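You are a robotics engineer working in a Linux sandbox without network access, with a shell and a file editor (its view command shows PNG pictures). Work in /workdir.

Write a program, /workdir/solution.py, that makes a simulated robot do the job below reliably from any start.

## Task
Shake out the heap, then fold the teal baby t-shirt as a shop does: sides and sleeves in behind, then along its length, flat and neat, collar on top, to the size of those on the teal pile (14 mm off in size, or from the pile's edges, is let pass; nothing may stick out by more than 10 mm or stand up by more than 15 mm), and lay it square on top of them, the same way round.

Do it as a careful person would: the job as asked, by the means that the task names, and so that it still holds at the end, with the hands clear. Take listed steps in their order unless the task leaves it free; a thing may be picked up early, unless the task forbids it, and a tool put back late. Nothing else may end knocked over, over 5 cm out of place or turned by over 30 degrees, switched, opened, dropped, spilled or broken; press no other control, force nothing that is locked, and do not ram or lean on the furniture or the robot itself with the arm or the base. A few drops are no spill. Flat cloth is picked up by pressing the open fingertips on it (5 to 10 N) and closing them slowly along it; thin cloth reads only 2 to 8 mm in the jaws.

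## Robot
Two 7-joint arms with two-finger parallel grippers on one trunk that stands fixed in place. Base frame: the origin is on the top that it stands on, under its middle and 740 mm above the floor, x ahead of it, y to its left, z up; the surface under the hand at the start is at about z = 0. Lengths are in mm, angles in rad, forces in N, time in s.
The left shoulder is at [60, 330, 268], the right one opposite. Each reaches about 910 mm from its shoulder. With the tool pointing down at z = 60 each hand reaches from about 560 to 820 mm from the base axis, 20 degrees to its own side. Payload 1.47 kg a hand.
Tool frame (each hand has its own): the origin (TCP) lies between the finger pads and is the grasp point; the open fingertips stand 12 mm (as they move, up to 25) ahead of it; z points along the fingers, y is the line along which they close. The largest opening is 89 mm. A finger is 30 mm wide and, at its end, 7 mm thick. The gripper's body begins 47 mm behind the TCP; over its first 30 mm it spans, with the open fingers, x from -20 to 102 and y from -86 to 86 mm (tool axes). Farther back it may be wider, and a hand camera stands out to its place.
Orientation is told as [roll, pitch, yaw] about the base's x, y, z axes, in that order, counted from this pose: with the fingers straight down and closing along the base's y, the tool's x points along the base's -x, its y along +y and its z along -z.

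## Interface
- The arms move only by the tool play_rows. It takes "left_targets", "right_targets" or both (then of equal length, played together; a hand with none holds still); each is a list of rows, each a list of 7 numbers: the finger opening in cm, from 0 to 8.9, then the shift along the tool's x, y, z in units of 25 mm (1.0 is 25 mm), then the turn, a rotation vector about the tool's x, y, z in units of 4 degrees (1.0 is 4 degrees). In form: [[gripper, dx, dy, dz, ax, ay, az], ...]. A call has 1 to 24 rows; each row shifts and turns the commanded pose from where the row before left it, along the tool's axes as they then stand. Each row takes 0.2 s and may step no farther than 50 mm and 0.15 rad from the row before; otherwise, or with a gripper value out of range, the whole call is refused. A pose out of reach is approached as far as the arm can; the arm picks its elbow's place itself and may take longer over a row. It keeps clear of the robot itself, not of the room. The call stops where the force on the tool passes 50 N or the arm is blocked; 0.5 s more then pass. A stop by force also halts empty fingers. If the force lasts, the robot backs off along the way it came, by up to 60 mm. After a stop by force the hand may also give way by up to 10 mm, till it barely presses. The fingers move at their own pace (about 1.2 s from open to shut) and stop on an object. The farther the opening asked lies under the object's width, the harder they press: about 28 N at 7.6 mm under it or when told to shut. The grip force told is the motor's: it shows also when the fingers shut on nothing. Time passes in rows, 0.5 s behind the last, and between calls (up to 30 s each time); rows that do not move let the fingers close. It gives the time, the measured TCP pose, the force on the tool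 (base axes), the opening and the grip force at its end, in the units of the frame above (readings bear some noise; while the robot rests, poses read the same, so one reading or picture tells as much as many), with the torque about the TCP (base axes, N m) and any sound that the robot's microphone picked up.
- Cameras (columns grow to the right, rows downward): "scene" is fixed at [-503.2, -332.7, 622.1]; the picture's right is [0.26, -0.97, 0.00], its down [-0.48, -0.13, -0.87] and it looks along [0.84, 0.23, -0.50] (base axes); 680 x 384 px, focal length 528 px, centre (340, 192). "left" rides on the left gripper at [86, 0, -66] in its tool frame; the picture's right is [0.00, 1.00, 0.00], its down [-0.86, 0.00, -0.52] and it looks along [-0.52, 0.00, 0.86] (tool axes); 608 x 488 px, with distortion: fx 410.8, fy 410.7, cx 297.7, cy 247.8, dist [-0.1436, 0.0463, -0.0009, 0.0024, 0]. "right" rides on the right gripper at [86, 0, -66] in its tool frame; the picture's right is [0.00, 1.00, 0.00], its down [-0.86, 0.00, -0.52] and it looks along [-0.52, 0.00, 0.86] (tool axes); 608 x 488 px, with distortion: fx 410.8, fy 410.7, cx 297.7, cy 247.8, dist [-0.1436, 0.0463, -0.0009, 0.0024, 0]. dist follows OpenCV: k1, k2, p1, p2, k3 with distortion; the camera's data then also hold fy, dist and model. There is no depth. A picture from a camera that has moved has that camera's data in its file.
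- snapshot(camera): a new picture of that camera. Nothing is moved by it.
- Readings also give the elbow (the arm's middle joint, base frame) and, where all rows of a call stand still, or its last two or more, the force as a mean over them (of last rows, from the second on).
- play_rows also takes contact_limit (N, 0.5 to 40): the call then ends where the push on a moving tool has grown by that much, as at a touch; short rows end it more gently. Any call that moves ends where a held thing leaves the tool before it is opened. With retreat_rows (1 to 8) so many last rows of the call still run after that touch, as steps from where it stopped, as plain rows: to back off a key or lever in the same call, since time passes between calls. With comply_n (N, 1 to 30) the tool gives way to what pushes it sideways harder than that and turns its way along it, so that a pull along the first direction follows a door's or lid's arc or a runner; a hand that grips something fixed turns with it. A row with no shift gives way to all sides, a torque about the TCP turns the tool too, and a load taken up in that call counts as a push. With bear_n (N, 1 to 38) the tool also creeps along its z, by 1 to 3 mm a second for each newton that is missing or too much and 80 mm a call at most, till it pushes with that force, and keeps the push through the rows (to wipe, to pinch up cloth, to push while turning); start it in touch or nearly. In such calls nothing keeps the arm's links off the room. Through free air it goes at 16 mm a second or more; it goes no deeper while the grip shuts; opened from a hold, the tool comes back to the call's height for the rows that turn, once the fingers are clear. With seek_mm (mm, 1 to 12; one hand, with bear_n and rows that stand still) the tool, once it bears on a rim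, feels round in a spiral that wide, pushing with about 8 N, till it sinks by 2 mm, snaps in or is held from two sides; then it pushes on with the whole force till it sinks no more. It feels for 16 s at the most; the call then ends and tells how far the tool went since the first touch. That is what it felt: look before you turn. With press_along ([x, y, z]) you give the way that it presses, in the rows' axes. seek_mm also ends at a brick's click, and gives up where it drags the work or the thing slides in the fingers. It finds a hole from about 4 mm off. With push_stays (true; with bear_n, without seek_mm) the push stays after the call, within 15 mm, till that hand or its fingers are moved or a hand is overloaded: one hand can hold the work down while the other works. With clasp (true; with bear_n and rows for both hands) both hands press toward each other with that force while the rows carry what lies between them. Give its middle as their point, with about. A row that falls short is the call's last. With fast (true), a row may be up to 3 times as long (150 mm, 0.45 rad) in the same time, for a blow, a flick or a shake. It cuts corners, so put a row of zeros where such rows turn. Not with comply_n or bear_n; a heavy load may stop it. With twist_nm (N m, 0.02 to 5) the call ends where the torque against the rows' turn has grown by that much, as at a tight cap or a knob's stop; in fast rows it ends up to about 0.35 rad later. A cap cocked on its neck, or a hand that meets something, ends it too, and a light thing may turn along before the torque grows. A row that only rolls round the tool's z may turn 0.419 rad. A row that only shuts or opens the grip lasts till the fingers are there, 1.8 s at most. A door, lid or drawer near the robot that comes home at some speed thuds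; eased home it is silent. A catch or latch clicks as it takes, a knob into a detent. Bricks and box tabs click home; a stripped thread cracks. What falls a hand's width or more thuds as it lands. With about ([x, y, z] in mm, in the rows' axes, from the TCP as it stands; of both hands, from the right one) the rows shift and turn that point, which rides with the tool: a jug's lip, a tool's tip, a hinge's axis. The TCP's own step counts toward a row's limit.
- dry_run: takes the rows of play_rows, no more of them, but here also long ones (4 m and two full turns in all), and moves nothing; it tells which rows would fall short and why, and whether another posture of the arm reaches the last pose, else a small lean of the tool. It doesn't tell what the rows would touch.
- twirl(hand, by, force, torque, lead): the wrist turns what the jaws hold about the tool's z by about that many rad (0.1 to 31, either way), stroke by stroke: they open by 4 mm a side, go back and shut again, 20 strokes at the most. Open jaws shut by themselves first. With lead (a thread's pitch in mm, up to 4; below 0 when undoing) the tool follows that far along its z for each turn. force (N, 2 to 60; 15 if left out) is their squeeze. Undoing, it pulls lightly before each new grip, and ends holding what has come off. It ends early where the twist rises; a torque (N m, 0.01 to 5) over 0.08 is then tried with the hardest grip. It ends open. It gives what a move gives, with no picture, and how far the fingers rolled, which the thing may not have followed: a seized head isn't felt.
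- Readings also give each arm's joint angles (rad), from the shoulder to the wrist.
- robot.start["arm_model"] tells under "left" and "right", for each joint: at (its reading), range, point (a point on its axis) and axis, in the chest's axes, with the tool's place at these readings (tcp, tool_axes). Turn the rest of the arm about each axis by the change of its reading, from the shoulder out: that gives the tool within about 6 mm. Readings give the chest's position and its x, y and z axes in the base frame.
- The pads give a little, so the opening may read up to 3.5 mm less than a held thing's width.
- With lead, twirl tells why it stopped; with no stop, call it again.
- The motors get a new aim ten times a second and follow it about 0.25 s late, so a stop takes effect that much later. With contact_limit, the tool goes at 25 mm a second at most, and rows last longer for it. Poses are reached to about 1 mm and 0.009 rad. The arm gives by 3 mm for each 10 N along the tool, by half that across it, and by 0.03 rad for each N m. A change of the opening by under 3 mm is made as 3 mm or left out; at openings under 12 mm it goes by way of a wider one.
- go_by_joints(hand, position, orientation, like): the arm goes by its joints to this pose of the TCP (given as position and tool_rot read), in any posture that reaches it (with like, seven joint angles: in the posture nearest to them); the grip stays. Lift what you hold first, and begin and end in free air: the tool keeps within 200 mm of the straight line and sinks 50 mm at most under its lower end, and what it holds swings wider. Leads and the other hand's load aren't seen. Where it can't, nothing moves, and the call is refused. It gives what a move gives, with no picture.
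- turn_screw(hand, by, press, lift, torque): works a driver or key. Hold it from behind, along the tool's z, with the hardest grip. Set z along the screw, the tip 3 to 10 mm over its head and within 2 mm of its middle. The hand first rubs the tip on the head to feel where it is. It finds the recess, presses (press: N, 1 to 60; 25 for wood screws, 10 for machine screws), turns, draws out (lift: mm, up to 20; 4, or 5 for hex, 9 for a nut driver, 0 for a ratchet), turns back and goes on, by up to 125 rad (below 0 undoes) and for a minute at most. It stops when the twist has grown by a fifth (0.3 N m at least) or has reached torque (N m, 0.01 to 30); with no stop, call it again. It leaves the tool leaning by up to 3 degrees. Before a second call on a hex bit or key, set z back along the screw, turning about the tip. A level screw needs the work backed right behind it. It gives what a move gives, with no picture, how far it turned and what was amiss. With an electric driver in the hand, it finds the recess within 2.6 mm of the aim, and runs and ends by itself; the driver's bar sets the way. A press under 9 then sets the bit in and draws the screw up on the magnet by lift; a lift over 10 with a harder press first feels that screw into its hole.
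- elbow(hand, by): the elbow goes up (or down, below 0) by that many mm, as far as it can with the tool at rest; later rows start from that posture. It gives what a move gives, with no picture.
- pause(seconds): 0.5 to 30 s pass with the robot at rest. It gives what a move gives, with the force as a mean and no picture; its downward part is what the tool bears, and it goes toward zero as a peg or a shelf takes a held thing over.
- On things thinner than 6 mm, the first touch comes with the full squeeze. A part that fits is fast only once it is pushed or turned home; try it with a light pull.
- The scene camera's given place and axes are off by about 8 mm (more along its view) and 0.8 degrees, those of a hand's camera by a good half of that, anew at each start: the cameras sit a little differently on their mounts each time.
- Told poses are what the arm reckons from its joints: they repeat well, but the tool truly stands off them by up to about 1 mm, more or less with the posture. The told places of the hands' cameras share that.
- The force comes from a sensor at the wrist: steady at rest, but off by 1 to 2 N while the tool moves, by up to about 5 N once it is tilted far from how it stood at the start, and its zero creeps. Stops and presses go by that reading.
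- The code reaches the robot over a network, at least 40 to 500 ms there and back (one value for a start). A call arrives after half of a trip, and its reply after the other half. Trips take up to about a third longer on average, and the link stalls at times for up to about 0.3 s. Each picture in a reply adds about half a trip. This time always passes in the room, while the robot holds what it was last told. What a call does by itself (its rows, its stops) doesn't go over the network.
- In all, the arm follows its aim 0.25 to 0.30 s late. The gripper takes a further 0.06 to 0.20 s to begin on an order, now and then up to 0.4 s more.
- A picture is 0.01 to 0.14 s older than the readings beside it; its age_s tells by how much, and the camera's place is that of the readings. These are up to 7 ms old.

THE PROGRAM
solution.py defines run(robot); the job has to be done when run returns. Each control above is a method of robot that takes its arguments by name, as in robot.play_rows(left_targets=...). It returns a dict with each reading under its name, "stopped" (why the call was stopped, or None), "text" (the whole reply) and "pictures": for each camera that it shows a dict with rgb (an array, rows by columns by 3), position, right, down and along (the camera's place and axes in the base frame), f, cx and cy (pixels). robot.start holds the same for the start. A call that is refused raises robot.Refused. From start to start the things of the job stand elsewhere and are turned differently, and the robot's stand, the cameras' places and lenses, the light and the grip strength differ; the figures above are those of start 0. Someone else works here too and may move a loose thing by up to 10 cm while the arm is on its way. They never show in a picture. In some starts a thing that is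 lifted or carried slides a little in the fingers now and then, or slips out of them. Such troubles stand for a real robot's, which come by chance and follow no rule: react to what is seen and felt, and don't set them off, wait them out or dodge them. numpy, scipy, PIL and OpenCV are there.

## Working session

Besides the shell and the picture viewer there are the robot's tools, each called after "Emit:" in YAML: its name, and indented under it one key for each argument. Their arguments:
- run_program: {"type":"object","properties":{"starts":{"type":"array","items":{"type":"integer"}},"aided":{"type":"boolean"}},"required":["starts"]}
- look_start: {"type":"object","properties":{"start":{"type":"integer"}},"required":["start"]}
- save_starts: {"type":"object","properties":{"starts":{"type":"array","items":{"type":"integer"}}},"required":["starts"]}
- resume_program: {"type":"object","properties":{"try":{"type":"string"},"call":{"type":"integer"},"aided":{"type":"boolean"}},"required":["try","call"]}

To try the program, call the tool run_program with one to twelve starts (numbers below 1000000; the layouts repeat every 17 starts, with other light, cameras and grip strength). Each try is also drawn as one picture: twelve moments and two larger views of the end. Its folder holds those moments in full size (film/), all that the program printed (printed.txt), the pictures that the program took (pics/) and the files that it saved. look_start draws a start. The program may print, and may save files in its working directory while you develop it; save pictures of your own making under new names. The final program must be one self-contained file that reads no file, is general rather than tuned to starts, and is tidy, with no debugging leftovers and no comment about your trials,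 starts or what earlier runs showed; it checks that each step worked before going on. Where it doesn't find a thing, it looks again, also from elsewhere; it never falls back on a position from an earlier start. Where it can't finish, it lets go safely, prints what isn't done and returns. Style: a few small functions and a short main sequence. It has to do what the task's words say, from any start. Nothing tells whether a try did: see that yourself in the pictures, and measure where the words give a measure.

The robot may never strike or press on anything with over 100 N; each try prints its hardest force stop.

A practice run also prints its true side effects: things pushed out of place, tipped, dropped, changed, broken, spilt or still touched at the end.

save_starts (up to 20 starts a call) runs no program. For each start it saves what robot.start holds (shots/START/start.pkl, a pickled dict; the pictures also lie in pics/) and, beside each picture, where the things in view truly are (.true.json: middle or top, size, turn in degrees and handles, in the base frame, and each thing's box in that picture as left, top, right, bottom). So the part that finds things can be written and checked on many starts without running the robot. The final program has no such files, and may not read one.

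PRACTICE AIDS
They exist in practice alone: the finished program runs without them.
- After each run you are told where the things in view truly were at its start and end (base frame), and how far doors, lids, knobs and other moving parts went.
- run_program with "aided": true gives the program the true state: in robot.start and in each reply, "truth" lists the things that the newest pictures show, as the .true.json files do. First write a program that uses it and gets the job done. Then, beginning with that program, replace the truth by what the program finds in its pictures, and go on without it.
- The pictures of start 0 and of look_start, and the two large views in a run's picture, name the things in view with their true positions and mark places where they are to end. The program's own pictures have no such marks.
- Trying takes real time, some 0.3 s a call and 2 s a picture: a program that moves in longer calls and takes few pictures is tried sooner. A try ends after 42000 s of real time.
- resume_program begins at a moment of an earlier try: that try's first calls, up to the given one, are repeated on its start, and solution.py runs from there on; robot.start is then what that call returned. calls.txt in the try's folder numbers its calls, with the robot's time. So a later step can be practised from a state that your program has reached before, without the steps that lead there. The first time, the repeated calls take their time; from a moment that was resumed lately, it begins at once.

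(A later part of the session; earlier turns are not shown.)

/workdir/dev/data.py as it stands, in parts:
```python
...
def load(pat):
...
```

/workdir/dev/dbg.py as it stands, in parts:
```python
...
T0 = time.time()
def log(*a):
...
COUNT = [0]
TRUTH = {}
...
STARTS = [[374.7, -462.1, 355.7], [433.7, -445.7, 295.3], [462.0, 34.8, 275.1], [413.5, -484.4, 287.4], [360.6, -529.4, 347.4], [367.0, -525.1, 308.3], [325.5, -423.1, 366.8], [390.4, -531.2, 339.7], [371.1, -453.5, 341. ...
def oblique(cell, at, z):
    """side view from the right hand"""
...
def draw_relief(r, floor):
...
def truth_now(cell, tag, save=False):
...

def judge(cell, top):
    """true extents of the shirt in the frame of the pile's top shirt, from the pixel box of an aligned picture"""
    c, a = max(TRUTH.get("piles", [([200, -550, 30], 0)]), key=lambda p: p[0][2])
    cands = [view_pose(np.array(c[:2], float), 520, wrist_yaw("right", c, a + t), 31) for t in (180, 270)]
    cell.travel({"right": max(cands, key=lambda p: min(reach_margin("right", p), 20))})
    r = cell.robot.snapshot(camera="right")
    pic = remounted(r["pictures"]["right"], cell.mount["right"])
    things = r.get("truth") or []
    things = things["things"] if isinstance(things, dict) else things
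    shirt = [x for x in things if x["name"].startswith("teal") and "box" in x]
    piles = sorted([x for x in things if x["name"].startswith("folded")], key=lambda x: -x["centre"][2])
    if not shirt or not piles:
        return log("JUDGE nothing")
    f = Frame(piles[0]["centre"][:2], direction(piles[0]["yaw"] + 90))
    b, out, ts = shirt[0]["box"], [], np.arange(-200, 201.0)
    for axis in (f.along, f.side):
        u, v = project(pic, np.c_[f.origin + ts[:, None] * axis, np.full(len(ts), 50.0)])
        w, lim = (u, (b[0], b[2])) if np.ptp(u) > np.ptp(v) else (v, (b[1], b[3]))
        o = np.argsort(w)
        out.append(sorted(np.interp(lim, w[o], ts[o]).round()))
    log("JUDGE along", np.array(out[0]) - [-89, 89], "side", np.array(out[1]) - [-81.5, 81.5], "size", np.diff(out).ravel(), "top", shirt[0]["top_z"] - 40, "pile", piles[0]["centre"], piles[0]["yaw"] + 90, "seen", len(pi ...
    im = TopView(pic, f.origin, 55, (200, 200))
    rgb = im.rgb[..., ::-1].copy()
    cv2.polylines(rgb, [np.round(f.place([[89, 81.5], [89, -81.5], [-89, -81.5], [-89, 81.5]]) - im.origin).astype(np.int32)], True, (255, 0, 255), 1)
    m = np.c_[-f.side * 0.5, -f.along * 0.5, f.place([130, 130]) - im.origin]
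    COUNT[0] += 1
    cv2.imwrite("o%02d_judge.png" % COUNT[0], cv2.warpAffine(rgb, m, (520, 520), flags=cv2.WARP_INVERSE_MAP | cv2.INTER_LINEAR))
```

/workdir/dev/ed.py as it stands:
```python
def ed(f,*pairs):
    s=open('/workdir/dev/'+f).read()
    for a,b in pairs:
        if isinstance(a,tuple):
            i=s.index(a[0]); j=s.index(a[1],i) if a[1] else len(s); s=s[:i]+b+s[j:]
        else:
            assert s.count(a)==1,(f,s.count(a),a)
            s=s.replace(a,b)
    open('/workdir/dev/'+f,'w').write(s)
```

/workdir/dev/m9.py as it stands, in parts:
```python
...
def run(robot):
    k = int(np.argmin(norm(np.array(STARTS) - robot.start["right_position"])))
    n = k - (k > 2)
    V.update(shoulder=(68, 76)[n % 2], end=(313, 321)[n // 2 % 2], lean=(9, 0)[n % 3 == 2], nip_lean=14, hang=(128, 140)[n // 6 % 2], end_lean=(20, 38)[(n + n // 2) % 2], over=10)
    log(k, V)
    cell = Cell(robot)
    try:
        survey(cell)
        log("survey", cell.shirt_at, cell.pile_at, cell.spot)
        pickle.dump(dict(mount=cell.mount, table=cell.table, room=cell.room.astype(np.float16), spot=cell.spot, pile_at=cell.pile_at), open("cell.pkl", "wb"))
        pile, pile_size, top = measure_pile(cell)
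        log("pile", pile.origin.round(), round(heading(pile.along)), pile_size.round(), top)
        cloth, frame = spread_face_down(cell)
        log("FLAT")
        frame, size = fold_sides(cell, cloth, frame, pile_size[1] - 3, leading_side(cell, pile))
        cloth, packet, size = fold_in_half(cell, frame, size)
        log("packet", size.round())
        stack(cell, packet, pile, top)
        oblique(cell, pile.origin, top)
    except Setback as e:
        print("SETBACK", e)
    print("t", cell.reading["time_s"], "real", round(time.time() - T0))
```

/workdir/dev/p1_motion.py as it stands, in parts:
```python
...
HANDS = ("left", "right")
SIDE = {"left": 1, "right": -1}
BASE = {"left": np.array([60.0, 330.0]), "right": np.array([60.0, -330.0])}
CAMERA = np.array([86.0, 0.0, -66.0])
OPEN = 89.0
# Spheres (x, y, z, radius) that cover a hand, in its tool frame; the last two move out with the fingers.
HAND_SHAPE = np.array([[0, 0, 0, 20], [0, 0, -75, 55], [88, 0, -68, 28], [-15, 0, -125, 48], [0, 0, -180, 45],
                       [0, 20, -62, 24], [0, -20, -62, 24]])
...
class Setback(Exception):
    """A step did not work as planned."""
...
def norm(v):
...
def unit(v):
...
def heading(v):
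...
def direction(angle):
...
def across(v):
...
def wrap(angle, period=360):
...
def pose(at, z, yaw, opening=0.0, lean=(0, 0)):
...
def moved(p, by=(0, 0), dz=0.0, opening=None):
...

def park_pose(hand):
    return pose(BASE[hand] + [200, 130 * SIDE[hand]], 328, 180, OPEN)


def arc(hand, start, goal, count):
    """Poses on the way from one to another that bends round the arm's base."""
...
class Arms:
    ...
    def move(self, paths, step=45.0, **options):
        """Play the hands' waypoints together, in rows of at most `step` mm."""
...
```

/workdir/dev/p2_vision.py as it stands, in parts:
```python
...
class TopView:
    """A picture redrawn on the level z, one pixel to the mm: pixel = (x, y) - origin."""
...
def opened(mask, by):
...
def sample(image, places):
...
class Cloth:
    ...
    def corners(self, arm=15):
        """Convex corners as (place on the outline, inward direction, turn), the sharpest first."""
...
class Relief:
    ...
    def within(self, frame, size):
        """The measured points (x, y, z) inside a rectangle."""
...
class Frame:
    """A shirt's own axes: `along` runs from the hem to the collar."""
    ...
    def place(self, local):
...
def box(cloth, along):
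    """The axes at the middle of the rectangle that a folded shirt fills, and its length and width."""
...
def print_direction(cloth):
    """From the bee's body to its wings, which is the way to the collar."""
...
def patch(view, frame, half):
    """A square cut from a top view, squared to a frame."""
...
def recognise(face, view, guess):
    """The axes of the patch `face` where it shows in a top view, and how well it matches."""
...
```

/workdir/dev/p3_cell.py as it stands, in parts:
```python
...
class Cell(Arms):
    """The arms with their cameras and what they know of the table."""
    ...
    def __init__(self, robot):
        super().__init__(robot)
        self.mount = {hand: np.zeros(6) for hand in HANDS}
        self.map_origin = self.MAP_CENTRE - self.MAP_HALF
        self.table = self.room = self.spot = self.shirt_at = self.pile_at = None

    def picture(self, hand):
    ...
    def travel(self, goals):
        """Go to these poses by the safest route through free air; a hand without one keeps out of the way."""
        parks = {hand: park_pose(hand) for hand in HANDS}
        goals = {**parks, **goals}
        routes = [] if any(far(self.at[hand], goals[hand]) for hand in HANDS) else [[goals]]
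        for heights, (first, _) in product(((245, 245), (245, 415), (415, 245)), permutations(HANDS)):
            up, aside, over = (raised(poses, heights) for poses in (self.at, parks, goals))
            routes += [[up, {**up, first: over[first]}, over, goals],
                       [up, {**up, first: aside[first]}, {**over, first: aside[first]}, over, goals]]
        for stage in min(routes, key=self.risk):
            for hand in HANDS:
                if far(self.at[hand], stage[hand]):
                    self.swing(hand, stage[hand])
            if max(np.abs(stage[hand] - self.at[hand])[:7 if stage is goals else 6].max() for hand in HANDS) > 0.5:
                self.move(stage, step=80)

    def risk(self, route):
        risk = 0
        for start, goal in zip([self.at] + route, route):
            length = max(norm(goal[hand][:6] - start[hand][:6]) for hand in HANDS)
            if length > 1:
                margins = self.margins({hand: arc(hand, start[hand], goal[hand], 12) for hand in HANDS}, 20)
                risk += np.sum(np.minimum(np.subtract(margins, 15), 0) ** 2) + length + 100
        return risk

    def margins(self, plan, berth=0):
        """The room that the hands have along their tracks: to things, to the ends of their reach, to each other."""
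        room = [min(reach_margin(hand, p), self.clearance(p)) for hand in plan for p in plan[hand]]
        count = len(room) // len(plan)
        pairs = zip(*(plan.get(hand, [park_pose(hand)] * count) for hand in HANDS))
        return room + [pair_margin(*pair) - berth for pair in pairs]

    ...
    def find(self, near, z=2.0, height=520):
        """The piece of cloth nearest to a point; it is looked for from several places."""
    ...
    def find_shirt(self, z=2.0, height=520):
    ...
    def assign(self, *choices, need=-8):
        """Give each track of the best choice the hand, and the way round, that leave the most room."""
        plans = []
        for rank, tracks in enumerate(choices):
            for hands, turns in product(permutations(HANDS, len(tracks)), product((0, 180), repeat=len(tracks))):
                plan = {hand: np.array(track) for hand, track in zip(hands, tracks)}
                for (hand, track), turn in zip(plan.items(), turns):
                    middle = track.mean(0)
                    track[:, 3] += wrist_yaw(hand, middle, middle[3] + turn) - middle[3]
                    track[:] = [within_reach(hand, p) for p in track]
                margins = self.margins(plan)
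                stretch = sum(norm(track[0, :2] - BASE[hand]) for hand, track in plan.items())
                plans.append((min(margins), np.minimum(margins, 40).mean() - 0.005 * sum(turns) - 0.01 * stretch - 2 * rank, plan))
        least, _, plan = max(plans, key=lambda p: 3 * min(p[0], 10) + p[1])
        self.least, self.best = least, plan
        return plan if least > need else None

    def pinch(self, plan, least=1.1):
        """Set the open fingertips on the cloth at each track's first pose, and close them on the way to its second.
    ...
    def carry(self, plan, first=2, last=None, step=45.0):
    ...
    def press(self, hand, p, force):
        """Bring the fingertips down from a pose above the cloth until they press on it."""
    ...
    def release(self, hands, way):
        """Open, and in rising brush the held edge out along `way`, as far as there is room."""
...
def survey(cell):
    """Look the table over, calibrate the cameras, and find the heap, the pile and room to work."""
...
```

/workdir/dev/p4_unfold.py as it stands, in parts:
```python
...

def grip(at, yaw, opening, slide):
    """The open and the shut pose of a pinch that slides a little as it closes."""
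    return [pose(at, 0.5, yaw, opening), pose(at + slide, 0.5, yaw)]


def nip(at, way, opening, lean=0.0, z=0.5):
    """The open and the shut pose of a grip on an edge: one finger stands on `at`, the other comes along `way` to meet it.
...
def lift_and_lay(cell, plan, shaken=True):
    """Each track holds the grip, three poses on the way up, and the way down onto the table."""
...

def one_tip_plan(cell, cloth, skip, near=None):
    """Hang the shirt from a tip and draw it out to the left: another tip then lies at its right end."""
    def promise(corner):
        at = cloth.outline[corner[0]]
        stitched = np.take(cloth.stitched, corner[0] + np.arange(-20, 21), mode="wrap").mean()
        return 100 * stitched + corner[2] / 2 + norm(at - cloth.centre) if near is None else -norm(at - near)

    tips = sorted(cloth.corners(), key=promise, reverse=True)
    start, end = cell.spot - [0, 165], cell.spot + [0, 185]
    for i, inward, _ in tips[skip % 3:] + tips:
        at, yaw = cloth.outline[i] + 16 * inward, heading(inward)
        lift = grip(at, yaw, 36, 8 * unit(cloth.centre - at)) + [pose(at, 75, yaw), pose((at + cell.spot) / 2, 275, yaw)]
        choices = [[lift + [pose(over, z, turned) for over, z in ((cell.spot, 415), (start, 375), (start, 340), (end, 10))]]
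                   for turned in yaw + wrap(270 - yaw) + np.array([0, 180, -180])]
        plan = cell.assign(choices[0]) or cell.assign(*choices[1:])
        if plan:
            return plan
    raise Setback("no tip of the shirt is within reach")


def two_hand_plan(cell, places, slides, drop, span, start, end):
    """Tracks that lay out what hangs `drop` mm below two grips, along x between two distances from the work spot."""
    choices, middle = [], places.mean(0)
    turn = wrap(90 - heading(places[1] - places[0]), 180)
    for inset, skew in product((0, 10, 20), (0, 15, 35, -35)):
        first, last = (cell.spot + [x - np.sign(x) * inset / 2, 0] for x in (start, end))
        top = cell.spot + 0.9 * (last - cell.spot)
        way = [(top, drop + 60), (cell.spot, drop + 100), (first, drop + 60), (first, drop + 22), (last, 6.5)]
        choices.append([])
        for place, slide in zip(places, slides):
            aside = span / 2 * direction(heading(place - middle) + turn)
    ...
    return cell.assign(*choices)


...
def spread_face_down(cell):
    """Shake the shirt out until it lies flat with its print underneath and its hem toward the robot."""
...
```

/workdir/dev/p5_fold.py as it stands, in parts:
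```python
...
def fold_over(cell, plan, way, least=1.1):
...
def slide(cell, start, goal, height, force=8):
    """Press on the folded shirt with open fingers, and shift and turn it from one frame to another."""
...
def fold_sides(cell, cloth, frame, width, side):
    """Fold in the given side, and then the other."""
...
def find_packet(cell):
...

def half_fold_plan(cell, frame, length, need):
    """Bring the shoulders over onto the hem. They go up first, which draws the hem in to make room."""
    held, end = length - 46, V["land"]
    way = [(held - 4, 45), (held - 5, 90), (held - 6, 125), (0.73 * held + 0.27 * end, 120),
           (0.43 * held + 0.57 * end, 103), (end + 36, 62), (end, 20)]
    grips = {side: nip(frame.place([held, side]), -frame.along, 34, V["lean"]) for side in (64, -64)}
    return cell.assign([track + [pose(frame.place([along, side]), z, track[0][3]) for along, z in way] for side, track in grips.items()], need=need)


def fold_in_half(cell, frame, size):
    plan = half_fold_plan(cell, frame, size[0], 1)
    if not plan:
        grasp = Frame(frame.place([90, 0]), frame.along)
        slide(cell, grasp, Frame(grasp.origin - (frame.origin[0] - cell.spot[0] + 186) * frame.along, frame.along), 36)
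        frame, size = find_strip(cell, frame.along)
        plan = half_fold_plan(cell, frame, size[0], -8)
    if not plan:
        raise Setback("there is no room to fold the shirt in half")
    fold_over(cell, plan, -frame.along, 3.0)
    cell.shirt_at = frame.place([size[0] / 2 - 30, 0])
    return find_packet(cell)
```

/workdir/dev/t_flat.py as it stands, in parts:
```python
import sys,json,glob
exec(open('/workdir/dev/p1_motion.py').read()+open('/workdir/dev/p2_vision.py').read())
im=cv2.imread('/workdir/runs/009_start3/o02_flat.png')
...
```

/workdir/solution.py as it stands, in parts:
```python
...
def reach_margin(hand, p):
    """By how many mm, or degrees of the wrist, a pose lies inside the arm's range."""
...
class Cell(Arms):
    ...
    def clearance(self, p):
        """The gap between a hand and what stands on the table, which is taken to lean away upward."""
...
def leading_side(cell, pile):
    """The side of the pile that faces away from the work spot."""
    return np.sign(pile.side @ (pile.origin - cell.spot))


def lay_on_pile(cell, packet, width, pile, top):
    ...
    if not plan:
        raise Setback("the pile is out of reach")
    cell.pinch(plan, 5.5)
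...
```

```bash
cd /workdir/dev; mkdir -p old/v9; cp p?_*.py m9.py dbg.py old/v9/
python3 - <<'E'
from ed import ed
ed('p3_cell.py',
('''                margins = self.margins({hand: arc(hand, start[hand], goal[hand], 12) for hand in HANDS}, 20)
''','''                plan = {hand: arc(hand, start[hand], goal[hand], 12) for hand in HANDS if norm(goal[hand] - start[hand]) > 1}
                margins = self.margins(plan, start, 20)
'''),
('''    def margins(self, plan, berth=0):''','''    def margins(self, plan, resting, berth=0):'''),
('''plan.get(hand, [park_pose(hand)] * count)''','''plan.get(hand, [resting[hand]] * count)'''),
('''                margins = self.margins(plan)
''','''                margins = self.margins(plan, PARKS)
'''),
('''        parks = {hand: park_pose(hand) for hand in HANDS}
        goals = {**parks, **goals}
''','''        goals = {**PARKS, **goals}
'''),
('''(self.at, parks, goals))''','''(self.at, PARKS, goals))'''),
('''        self.table = self.room = self.spot = self.shirt_at = self.pile_at = None
''','''        self.table = self.room = self.spot = self.shirt_at = self.pile_at = None
'''),
)
ed('p1_motion.py',
('''def park_pose(hand):
    return pose(BASE[hand] + [200, 130 * SIDE[hand]], 328, 180, OPEN)


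''',''),
('''OPEN = 89.0
''','''OPEN = 89.0
PARKS = {hand: np.array([260, 460 * SIDE[hand], 328, 180, 0, 0, OPEN]) for hand in HANDS}
'''))
ed('p4_unfold.py',
('''def grip(at, yaw, opening, slide):
    """The open and the shut pose of a pinch that slides a little as it closes."""
    return [pose(at, 0.5, yaw, opening), pose(at + slide, 0.5, yaw)]''',
'''def grip(at, yaw, opening, slide, z=0.5):
    """The open and the shut pose of a pinch that slides a little as it closes."""
    return [pose(at, z, yaw, opening), pose(at + slide, z, yaw)]'''),
(('def one_tip_plan','def two_hand_plan'),
'''def one_hand_plan(cell, grasp):
    """Hang the shirt from one grip and draw it out to the left: a tip of it then lies at its right end."""
    at, z, yaw = grasp[1][:2], grasp[1][2], grasp[1][3]
    start, end = cell.spot - [0, 165], cell.spot + [0, 185]
    lift = grasp + [pose(at, z + 75, yaw), pose(at + 45 * unit(cell.spot - at), 275 + 3 * z, yaw)]
    choices = [[lift + [pose(over, z, turned) for over, z in ((cell.spot, 415), (start, 375), (start, 340), (end, 10))]]
               for turned in yaw + wrap(270 - yaw) + np.array([0, 180, -180])]
    return cell.assign(choices[0]) or cell.assign(*choices[1:])


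def one_tip_plan(cell, cloth, skip, near=None):
    """Take the most promising tip that is within reach, or the one nearest to a point."""
    def promise(corner):
        at = cloth.outline[corner[0]]
        stitched = np.take(cloth.stitched, corner[0] + np.arange(-20, 21), mode="wrap").mean()
        return 100 * stitched + corner[2] / 2 + norm(at - cloth.centre) if near is None else -norm(at - near)

    tips = sorted(cloth.corners(), key=promise, reverse=True)
    for i, inward, _ in tips[skip % 3:] + tips:
        at = cloth.outline[i] + 16 * inward
        plan = one_hand_plan(cell, grip(at, heading(inward), 36, 8 * unit(cloth.centre - at)))
        if plan:
            return plan
    raise Setback("no tip of the shirt is within reach")


'''))
ed('p5_fold.py',
(('def half_fold_plan','def fold_in_half'),
'''def half_fold_plan(cell, frame, length, need):
    """Bring the shoulders over onto the hem. They go up first, which draws the hem in to make room."""
    held, end = length - V["bite"], 55 + V["bite"]
    way = [(held - 4, 45, 0), (held - 5, 90, 0), (held - 6, 125, 0), (0.73 * held + 0.27 * end, 120, 0),
           (0.43 * held + 0.57 * end, 103, 0), (end + 36, 62, V["forward"]), (end, 20, V["forward"])]
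    tracks = []
    for side in (1, -1):
        track = nip(frame.place([held, side * V["apart"]]), -frame.along, 34)
        track += [pose(frame.place([along, side * V["apart"]]), z, track[0][3], 0, -lean * frame.along) for along, z, lean in way]
        tracks.append([p + [0, 0, 0.17 * V["splay"], 0, *(side * V["splay"] * frame.side), 0] for p in track])
    return cell.assign(tracks, need=need)


def find_hem(cell, frame):
    """How far along a frame the hem lies, seen past the raised shoulders."""
    view = TopView(cell.picture("left"), frame.place([45, 0]), 6, (90, 90))
    local = frame.local(np.argwhere(opened(view.teal, 3))[:, ::-1] + view.origin)
    cv2.imwrite("hem.png", view.rgb[..., ::-1].transpose(1, 0, 2)[::-1, ::-1])
    if len(local) < 500:
        raise Setback("the hem is not to be seen")
    return np.percentile(local[:, 0], 3)


'''),
('''cell.spot[0] + 186)''','''cell.spot[0] + 194)'''),
('''    fold_over(cell, plan, -frame.along, 3.0)
''','''    cell.pinch(plan, V["least"])
    cell.carry(plan, last=-2)
    hem = find_hem(cell, frame)
    log("hem at", round(hem), frame.place([hem, 0]).round())
    shift = np.clip(hem - 45, -20, 20) * frame.along
    cell.carry({hand: [moved(p, shift) for p in track] for hand, track in plan.items()}, first=-2)
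    cell.release(plan, -26 * frame.along)
'''))
E
cat > p6_stack.py <<'E'


# ---------------------------------------------------------------- stacking

def find_pile(cell, top):
    """The axes and the size of the pile's top shirt."""
    cloth = cell.find(cell.pile_at, top - 20, 330)
    cell.pile_at = cloth.centre
    return box(cloth, print_direction(cloth))


def pile_height(cell):
    cell.pile_at = cell.find(cell.pile_at, 30, 380).centre
    return np.percentile(cell.relief(cell.pile_at, 10).within(Frame(cell.pile_at, [1, 0]), [120, 120])[:, 2], 90)


def leading_side(cell, pile):
    """The side of the pile that faces away from the work spot."""
    return np.sign(pile.side @ (pile.origin - cell.spot))


def drag_plan(cell, packet, width, pile, top):
    """Take the packet by one side, draw it round the arm's base and up onto the pile. Its other side never
    leaves the ground, which keeps the folds shut."""
    side, held = leading_side(cell, pile), width / 2 - 34
    base = min(BASE.values(), key=lambda at: norm(pile.origin - at))
    track = nip(packet.place([0, side * held]), -side * packet.side, 44, 14)
    yaw, turn, way = track[0][3], wrap(heading(pile.along) - heading(packet.along)), side * pile.side
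    ramp = [(-116, 87, 12), (-71, 90, 14), (-41, 90, 20), (-10, 59, 28), (V["over"], 14, V["end_lean"])]
    ramp = [pose(pile.origin + (held + along) * way, top + z, yaw + turn, 0, lean * way) for along, z, lean in ramp]
    start = packet.place([0, side * (held + 20)])
    asides = np.outer(np.arange(-72, 73, 4), across(unit(ramp[0][:2] - start)))
    for share in np.linspace(0, 0.875, 8):
        options = start + share * (ramp[0][:2] - start) + asides * (share > 0)
        room = np.minimum(sample(cell.room, options - cell.map_origin), 105) + 3 * np.minimum(norm(options - base) - 174, 0)
        turned = turn * np.clip(2 * share - 0.8, 0, 1)
        track.append(pose(options[np.argmax(room - 0.2 * norm(asides))], np.interp(share, (0, 0.3, 0.6), (35, 70, V["cruise"])),
                          yaw + turned, 0, 12 * side * direction(heading(packet.side) + turned)))
    return cell.assign([track + ramp])


def lay_on_pile(cell, packet, width, pile, top):
    plan = drag_plan(cell, packet, width, pile, top)
    if not plan:
        raise Setback("the pile is out of reach")
    cell.pinch(plan, 5.5)
    truth_now(cell, "drag0")
    cell.carry(plan, last=-4, step=25)
    truth_now(cell, "drag1")
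    cell.carry(plan, first=-4, step=22)
    truth_now(cell, "drag2")
    way = leading_side(cell, pile) * pile.side
    cell.move({hand: [moved(cell.at[hand], out * way, dz, 26) for out, dz in ((0, 0), (6, 0), (26, 2), (46, 8), (60, 100))] for hand in plan})


def take_off_pile(cell, pile, top):
    plan = one_hand_plan(cell, grip(pile.origin, heading(pile.along), 44, 8 * pile.side, top + 4))
    if not plan:
        raise Setback("the pile is out of reach")
    lift_and_lay(cell, plan)


def stack(cell, packet, top):
    stage = Frame(cell.spot - [15, 20], [1, 0])
    slide(cell, packet, stage, 42)
    cell.shirt_at = stage.origin
    pile, _ = find_pile(cell, top)
    cloth, packet, size = find_packet(cell)
    log("staged", packet.origin.round(), round(heading(packet.along)), size.round())
    face = patch(TopView(cloth.view.picture, packet.origin, 22), packet, 65)
    lay_on_pile(cell, packet, size[1], pile, top)
    cloth = cell.find(pile.origin, top + 10, 330)
    now, score = recognise(face, TopView(cloth.view.picture, pile.origin, top + 22), pile)
    log("ON PILE", pile.local(now.origin).round(), round(wrap(heading(now.along) - heading(pile.along))), round(score, 2))
    judge(cell, cloth)
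    for k in range(5):
        relief = cell.relief(pile.origin, top)
        points = relief.within(pile, size - 16)
        peak = points[points[:, 2] >= np.percentile(points[:, 2], 99)]
        at = peak[norm(peak[:, :2] - np.median(peak[:, :2], axis=0)).argmin()]
        log("RELIEF", np.percentile(points[:, 2] - top, [10, 50, 90, 99.5]).round(), pile.local(at[:2]).round(), "true", TRUTH.get("top_z", 0) - 40)
        draw_relief(relief, top)
        if k == 4 or at[2] - top < 30:
            break
        plan = cell.assign([[pose(at, top + 45, heading(pile.along), 20)]])
        for hand, track in (plan or {}).items():
            cell.press(hand, track[0], 10)
            cell.move({hand: moved(cell.at[hand], dz=90)})
    judge(cell, cell.find(pile.origin, top + 10, 330))
    return pile
E
python3 - <<'E'
from ed import ed
s=open('dbg.py').read()
s=s[:s.index('def judge(')]+'''def judge(cell, cloth):
    """true corners of the shirt in the frame of the pile's top shirt"""
    c, a = max(TRUTH.get("piles", [([200, -550, 30], 0)]), key=lambda p: p[0][2])
    f = Frame(c[:2], direction(a))
    if "corners" in TRUTH:
        log("JUDGE corners", f.local(np.array(TRUTH["corners"])[:, :2]).round().astype(int).tolist(), "own", f.local(np.array(TRUTH["own_corners"])[:, :2]).round().astype(int).tolist(),
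            "neck", f.local(np.array(TRUTH["neck"][:2])).round(), "top", TRUTH["top_z"] - 40, "pile", c, a)
    im = TopView(cloth.view.picture, f.origin, 52, (200, 200))
    rgb = im.rgb[..., ::-1].copy()
    m = np.c_[-f.side * 0.5, -f.along * 0.5, f.place([130, 130]) - im.origin]
    rgb = cv2.warpAffine(rgb, m, (520, 520), flags=cv2.WARP_INVERSE_MAP | cv2.INTER_LINEAR)
    cv2.rectangle(rgb, (260 - 163, 260 - 178), (260 + 163, 260 + 178), (255, 0, 255), 1)
    COUNT[0] += 1
    cv2.imwrite("o%02d_judge.png" % COUNT[0], rgb)
'''
open('dbg.py','w').write(s)
E
cat > m10.py <<'E'
V = dict(lays=6, skim=6, start=-172, end=313, over=13)
def run(robot):
    k = int(np.argmin(norm(np.array(STARTS) - robot.start["right_position"])))
    n = [0, 1, 3, 4, 5, 6, 7, 8, 9, 10, 12, 16, 2, 11, 13, 14, 15].index(k)
    V.update(shoulder=(78, 90)[n % 2], cruise=(102, 118)[n // 2 % 2], end_lean=35, forward=20)
    V.update([dict(apart=52, bite=34, splay=5, least=2.0), dict(apart=58, bite=40, splay=2, least=2.6), dict(apart=64, bite=46, splay=0, least=3.0)][n % 3])
    log(k, V)
    cell = Cell(robot)
    try:
        survey(cell)
        log("survey", cell.shirt_at, cell.pile_at, cell.spot)
        pickle.dump(dict(mount=cell.mount, table=cell.table, room=cell.room.astype(np.float16), spot=cell.spot, pile_at=cell.pile_at), open("cell.pkl", "wb"))
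        top = pile_height(cell)
        pile, pile_size = find_pile(cell, top)
        log("pile", pile.origin.round(), round(heading(pile.along)), pile_size.round(), top)
        cloth, frame = spread_face_down(cell)
        log("FLAT")
        frame, size = fold_sides(cell, cloth, frame, pile_size[1] - 3, leading_side(cell, pile))
        cloth, packet, size = fold_in_half(cell, frame, size)
        log("packet", size.round())
        pile = stack(cell, packet, top)
        oblique(cell, pile.origin, top)
        if n % 2:
            take_off_pile(cell, pile, top)
            cell.find_shirt()
    except Setback as e:
        print("SETBACK", e)
    print("t", cell.reading["time_s"], "real", round(time.time() - T0))
E
grep -n park_pose p*.py dbg.py; cd ..; dev/build.sh m10.py; SIDE=1 python3 dev/mock.py 4 032_start4:0~60 2>&1 | tail; grep -v "^  mv" tmp/mock/log.txt | cut -c1-150 | tail -30; ls runs/032_start4/pics | grep png | tr '\n' ' '
```

```text
SETBACK there is no room to fold a side in
t 122.60000000000002 real 13
4 {'lays': 6, 'skim': 6, 'start': -172, 'end': 313, 'over': 13, 'shoulder': 90, 'cruise': 118, 'end_lean': 35, 'forward': 20, 'apart': 52, 'bite': 34,
survey [ 125.35294118 -103.72318339] [ 214.14726027 -594.74828767] [254.   0.]
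find 1 [ 216. -592.] 24583 whole up hem None misfit 51.2
find 2 [ 214. -592.] 26705 whole up hem None misfit 52.4
pile [ 216. -592.] -21 [178. 164.] 37.0
find 3 [ 126. -104.] 21166 whole up hem None misfit 56.3
sleeves [89. 95.] 56 128 0 hem [ 131. -170.] 93
  assign least 19 {'right': [201.0, -148.0, 0.0, 129.0]}
WAY tip
find 4 [277.  -8.] 37226 whole up hem None misfit 32.5
sleeves [152. 229.] 32 105 0 hem [212. -22.] 3
  assign least 22 {'right': [347.0, -156.0, 0.0, 285.0], 'left': [250.0, 197.0, 0.0, 105.0]}
WAY tips
find 5 [213. -11.] 69219 whole  hem None misfit 7.3
sleeves [193. 194.] 7 68 240 hem [ 85. -20.] 4
WAY collar
  assign least 21 {'left': [249.0, 82.0, 6.0, 274.0], 'right': [251.0, -99.0, 6.0, 94.0]}
find 6 [286.  -4.] 94472 whole  hem None misfit 5.2
sleeves [196. 203.] 5 9 344 hem [114. -18.] 4
FLAT
  assign least 6 {'left': [349.0, 190.0, 0.0, 5.0], 'right': [129.0, 106.0, 0.0, 185.0]}
find 7 [281.  25.] 74108 whole  hem None misfit 25.2
edges [[-130, 78], [-127, 81], [-125, 80], [-127, 80], [-127, 81], [-126, 130], [-129, 156], [-130, 108]]
  assign least -11 None
000_left.png 000_right.png 000_scene.png 004_left.png 005_right.png 009_left.png 010_right.png 015_left.png 016_right.png 020_left.png 021_right.png 025_right.png 029_right.png 034_right.png 039_right.png 044_right.png 062_left.png 079_left.png 093_left.png 095_left.png 109_left.png 124_left.png 136_left.png 151_left.png 167_left.png 173_scene.png 176_scene.png 178_scene.png 183_right.png 187_right.png 191_right.png 196_right.png 207_right.png 211_right.png 222_right.png 226_right.png 237_right.png 241_right.png 246_right.png 250_right.png 
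```

```bash
cd /workdir; python3 dev/mock.py 4 032_start4:0~20,19,20,11,21,25,27,28,29,30,31,32,33,34,35,36,25,25,25 2>&1 | tail; grep -v "^  mv" tmp/mock/log.txt | cut -c1-150 | tail -24
cat > tmp/chk.py <<'E'
import runpy,pickle,numpy as np,os,glob,json
os.chdir('/workdir/tmp/mock')
G=runpy.run_path('/workdir/solution.py')
g=G['run'].__globals__; globals().update(G)
V.update(cruise=102,end_lean=35,forward=20)
for s in [0,1,3,4,5,6,7,8,9,10,11,12,14,15,16]:
    d=pickle.load(open(f'/workdir/runs/032_start{s if s<13 else 0}/cell.pkl','rb'))
    class R: start=pickle.load(open(f'/workdir/shots/{s}/start.pkl','rb'))
    t=[x for f in glob.glob(f'/workdir/shots/{s}/pics/*.true.json') for x in json.load(open(f))['things'] if x['name'].startswith('folded') and x['centre'][2]>20][0]
    c=Cell(R); c.room=d['room'].astype(float); c.spot=d['spot']; c.pile_at=np.array(t['centre'][:2])
    pile=Frame(t['centre'][:2],direction(t['yaw']+90))
    drag_plan(c,Frame(c.spot-[15,20],[1,0]),166,pile,40)
    h,tr=next(iter(c.best.items()))
    out=[s,h,round(c.least),tr[0,3].round(),[round(reach_margin(h,p)) for p in tr][4:],min(round(c.clearance(p)) for p in tr)]
    one_hand_plan(c,grip(pile.origin, heading(pile.along), 44, 8 * pile.side, 44)); out+=['off',round(c.least)]
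    for v in [dict(apart=52, bite=34, splay=5), dict(apart=58, bite=40, splay=2), dict(apart=64, bite=46, splay=0)]:
        V.update(v); half_fold_plan(c,Frame([62,0],[1,0]),347,-8); out.append(round(c.least))
    print(*out)
E
python3 tmp/chk.py
```

```text
SETBACK the cloth is not to be seen
t 326.2000000000001 real 30
strip [342. 165.] [ 69. -13.] [[-81, 82], [-81, 84], [-80, 84], [-82, 83], [-83, 82], [-81, 83], [-84, 83], [-85, 82]]
  assign least 2 {'left': [390.0, 61.0, 1.0, 274.0], 'right': [397.0, -43.0, 1.0, 94.0]}
hem at 1 [ 70. -13.]
find 10 [186.  -6.] 26430 whole up hem None misfit 46.6
packet [164. 168.]
  assign least 17 {'right': [183.0, -6.0, 42.0, 93.0]}
find 11 [ 214. -592.] 26705 whole up hem None misfit 52.4
find 12 [234.   2.] 27486 whole up hem None misfit 47.6
staged [236.   1.] -7 [169. 170.]
  assign least 1 {'right': [227.0, -71.0, 7.0, 173.0]}
T   piles []
T   piles []
T   piles []
find 13 [ 216. -577.] 34281 whole up hem None misfit 38.9
ON PILE [-3. -7.] 4 0.87
RELIEF [12. 15. 30. 38.] [ 59. -64.] true -40
  assign least 37 {'right': [248.0, -673.0, 82.0, -21.0]}
RELIEF [10. 15. 26. 30.] [-53. -52.] true -40
  assign least 37 {'right': [147.0, -622.0, 82.0, -21.0]}
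RELIEF [12. 16. 26. 32.] [ 59. -66.] true -40
  assign least 37 {'right': [247.0, -675.0, 82.0, -21.0]}
RELIEF [ 9. 14. 20. 26.] [ 62. -66.] true -40
find 19 [ 218. -575.] 35169 whole up hem None misfit 37.1
  assign least -5 {'right': [216.0, -592.0, 41.0, 159.0]}
0 right 4 180.0 [20, 16, 17, 19, 32, 66, 120, 155, 193, 233, 234] 4 off -2 4 0 2
1 right 1 180.0 [18, 1, 18, 26, 41, 48, 58, 102, 148, 171, 170] 4 off -2 4 0 2
3 right 4 180.0 [12, 15, 10, 11, 18, 24, 59, 91, 126, 163, 201] 4 off -2 4 0 2
4 right 4 180.0 [14, 10, 17, 17, 36, 72, 122, 154, 189, 227, 242] 4 off -2 4 0 2
5 right 4 180.0 [13, 18, 11, 21, 17, 26, 71, 98, 129, 162, 197] 4 off -2 4 0 2
6 right 4 180.0 [20, 9, 19, 19, 14, 23, 41, 69, 103, 138, 175] 4 off -1 4 0 2
7 right 4 180.0 [13, 14, 20, 16, 10, 19, 34, 61, 92, 125, 162] 4 off -1 4 0 2
8 right 4 180.0 [20, 4, 17, 24, 36, 46, 50, 92, 138, 179, 178] 4 off -2 4 0 2
9 right 4 180.0 [20, 10, 10, 34, 42, 72, 121, 170, 173, 172, 171] 4 off -2 4 0 2
10 right 4 180.0 [10, 12, 14, 16, 25, 32, 62, 99, 140, 182, 218] 4 off -2 4 0 2
11 right 4 180.0 [16, 11, 15, 18, 36, 74, 123, 159, 198, 240, 227] 4 off -2 4 0 2
12 right 4 180.0 [10, 15, 14, 17, 28, 39, 84, 122, 163, 205, 224] 4 off -2 4 0 2
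14 right 4 180.0 [13, 19, 17, 19, 32, 50, 96, 136, 178, 222, 220] 4 off -2 4 0 2
15 right 4 180.0 [12, 16, 14, 17, 28, 34, 70, 109, 151, 194, 216] 4 off -2 4 0 2
16 right 4 180.0 [21, 11, 11, 36, 48, 70, 116, 157, 157, 158, 158] 4 off -2 4 0 2
```

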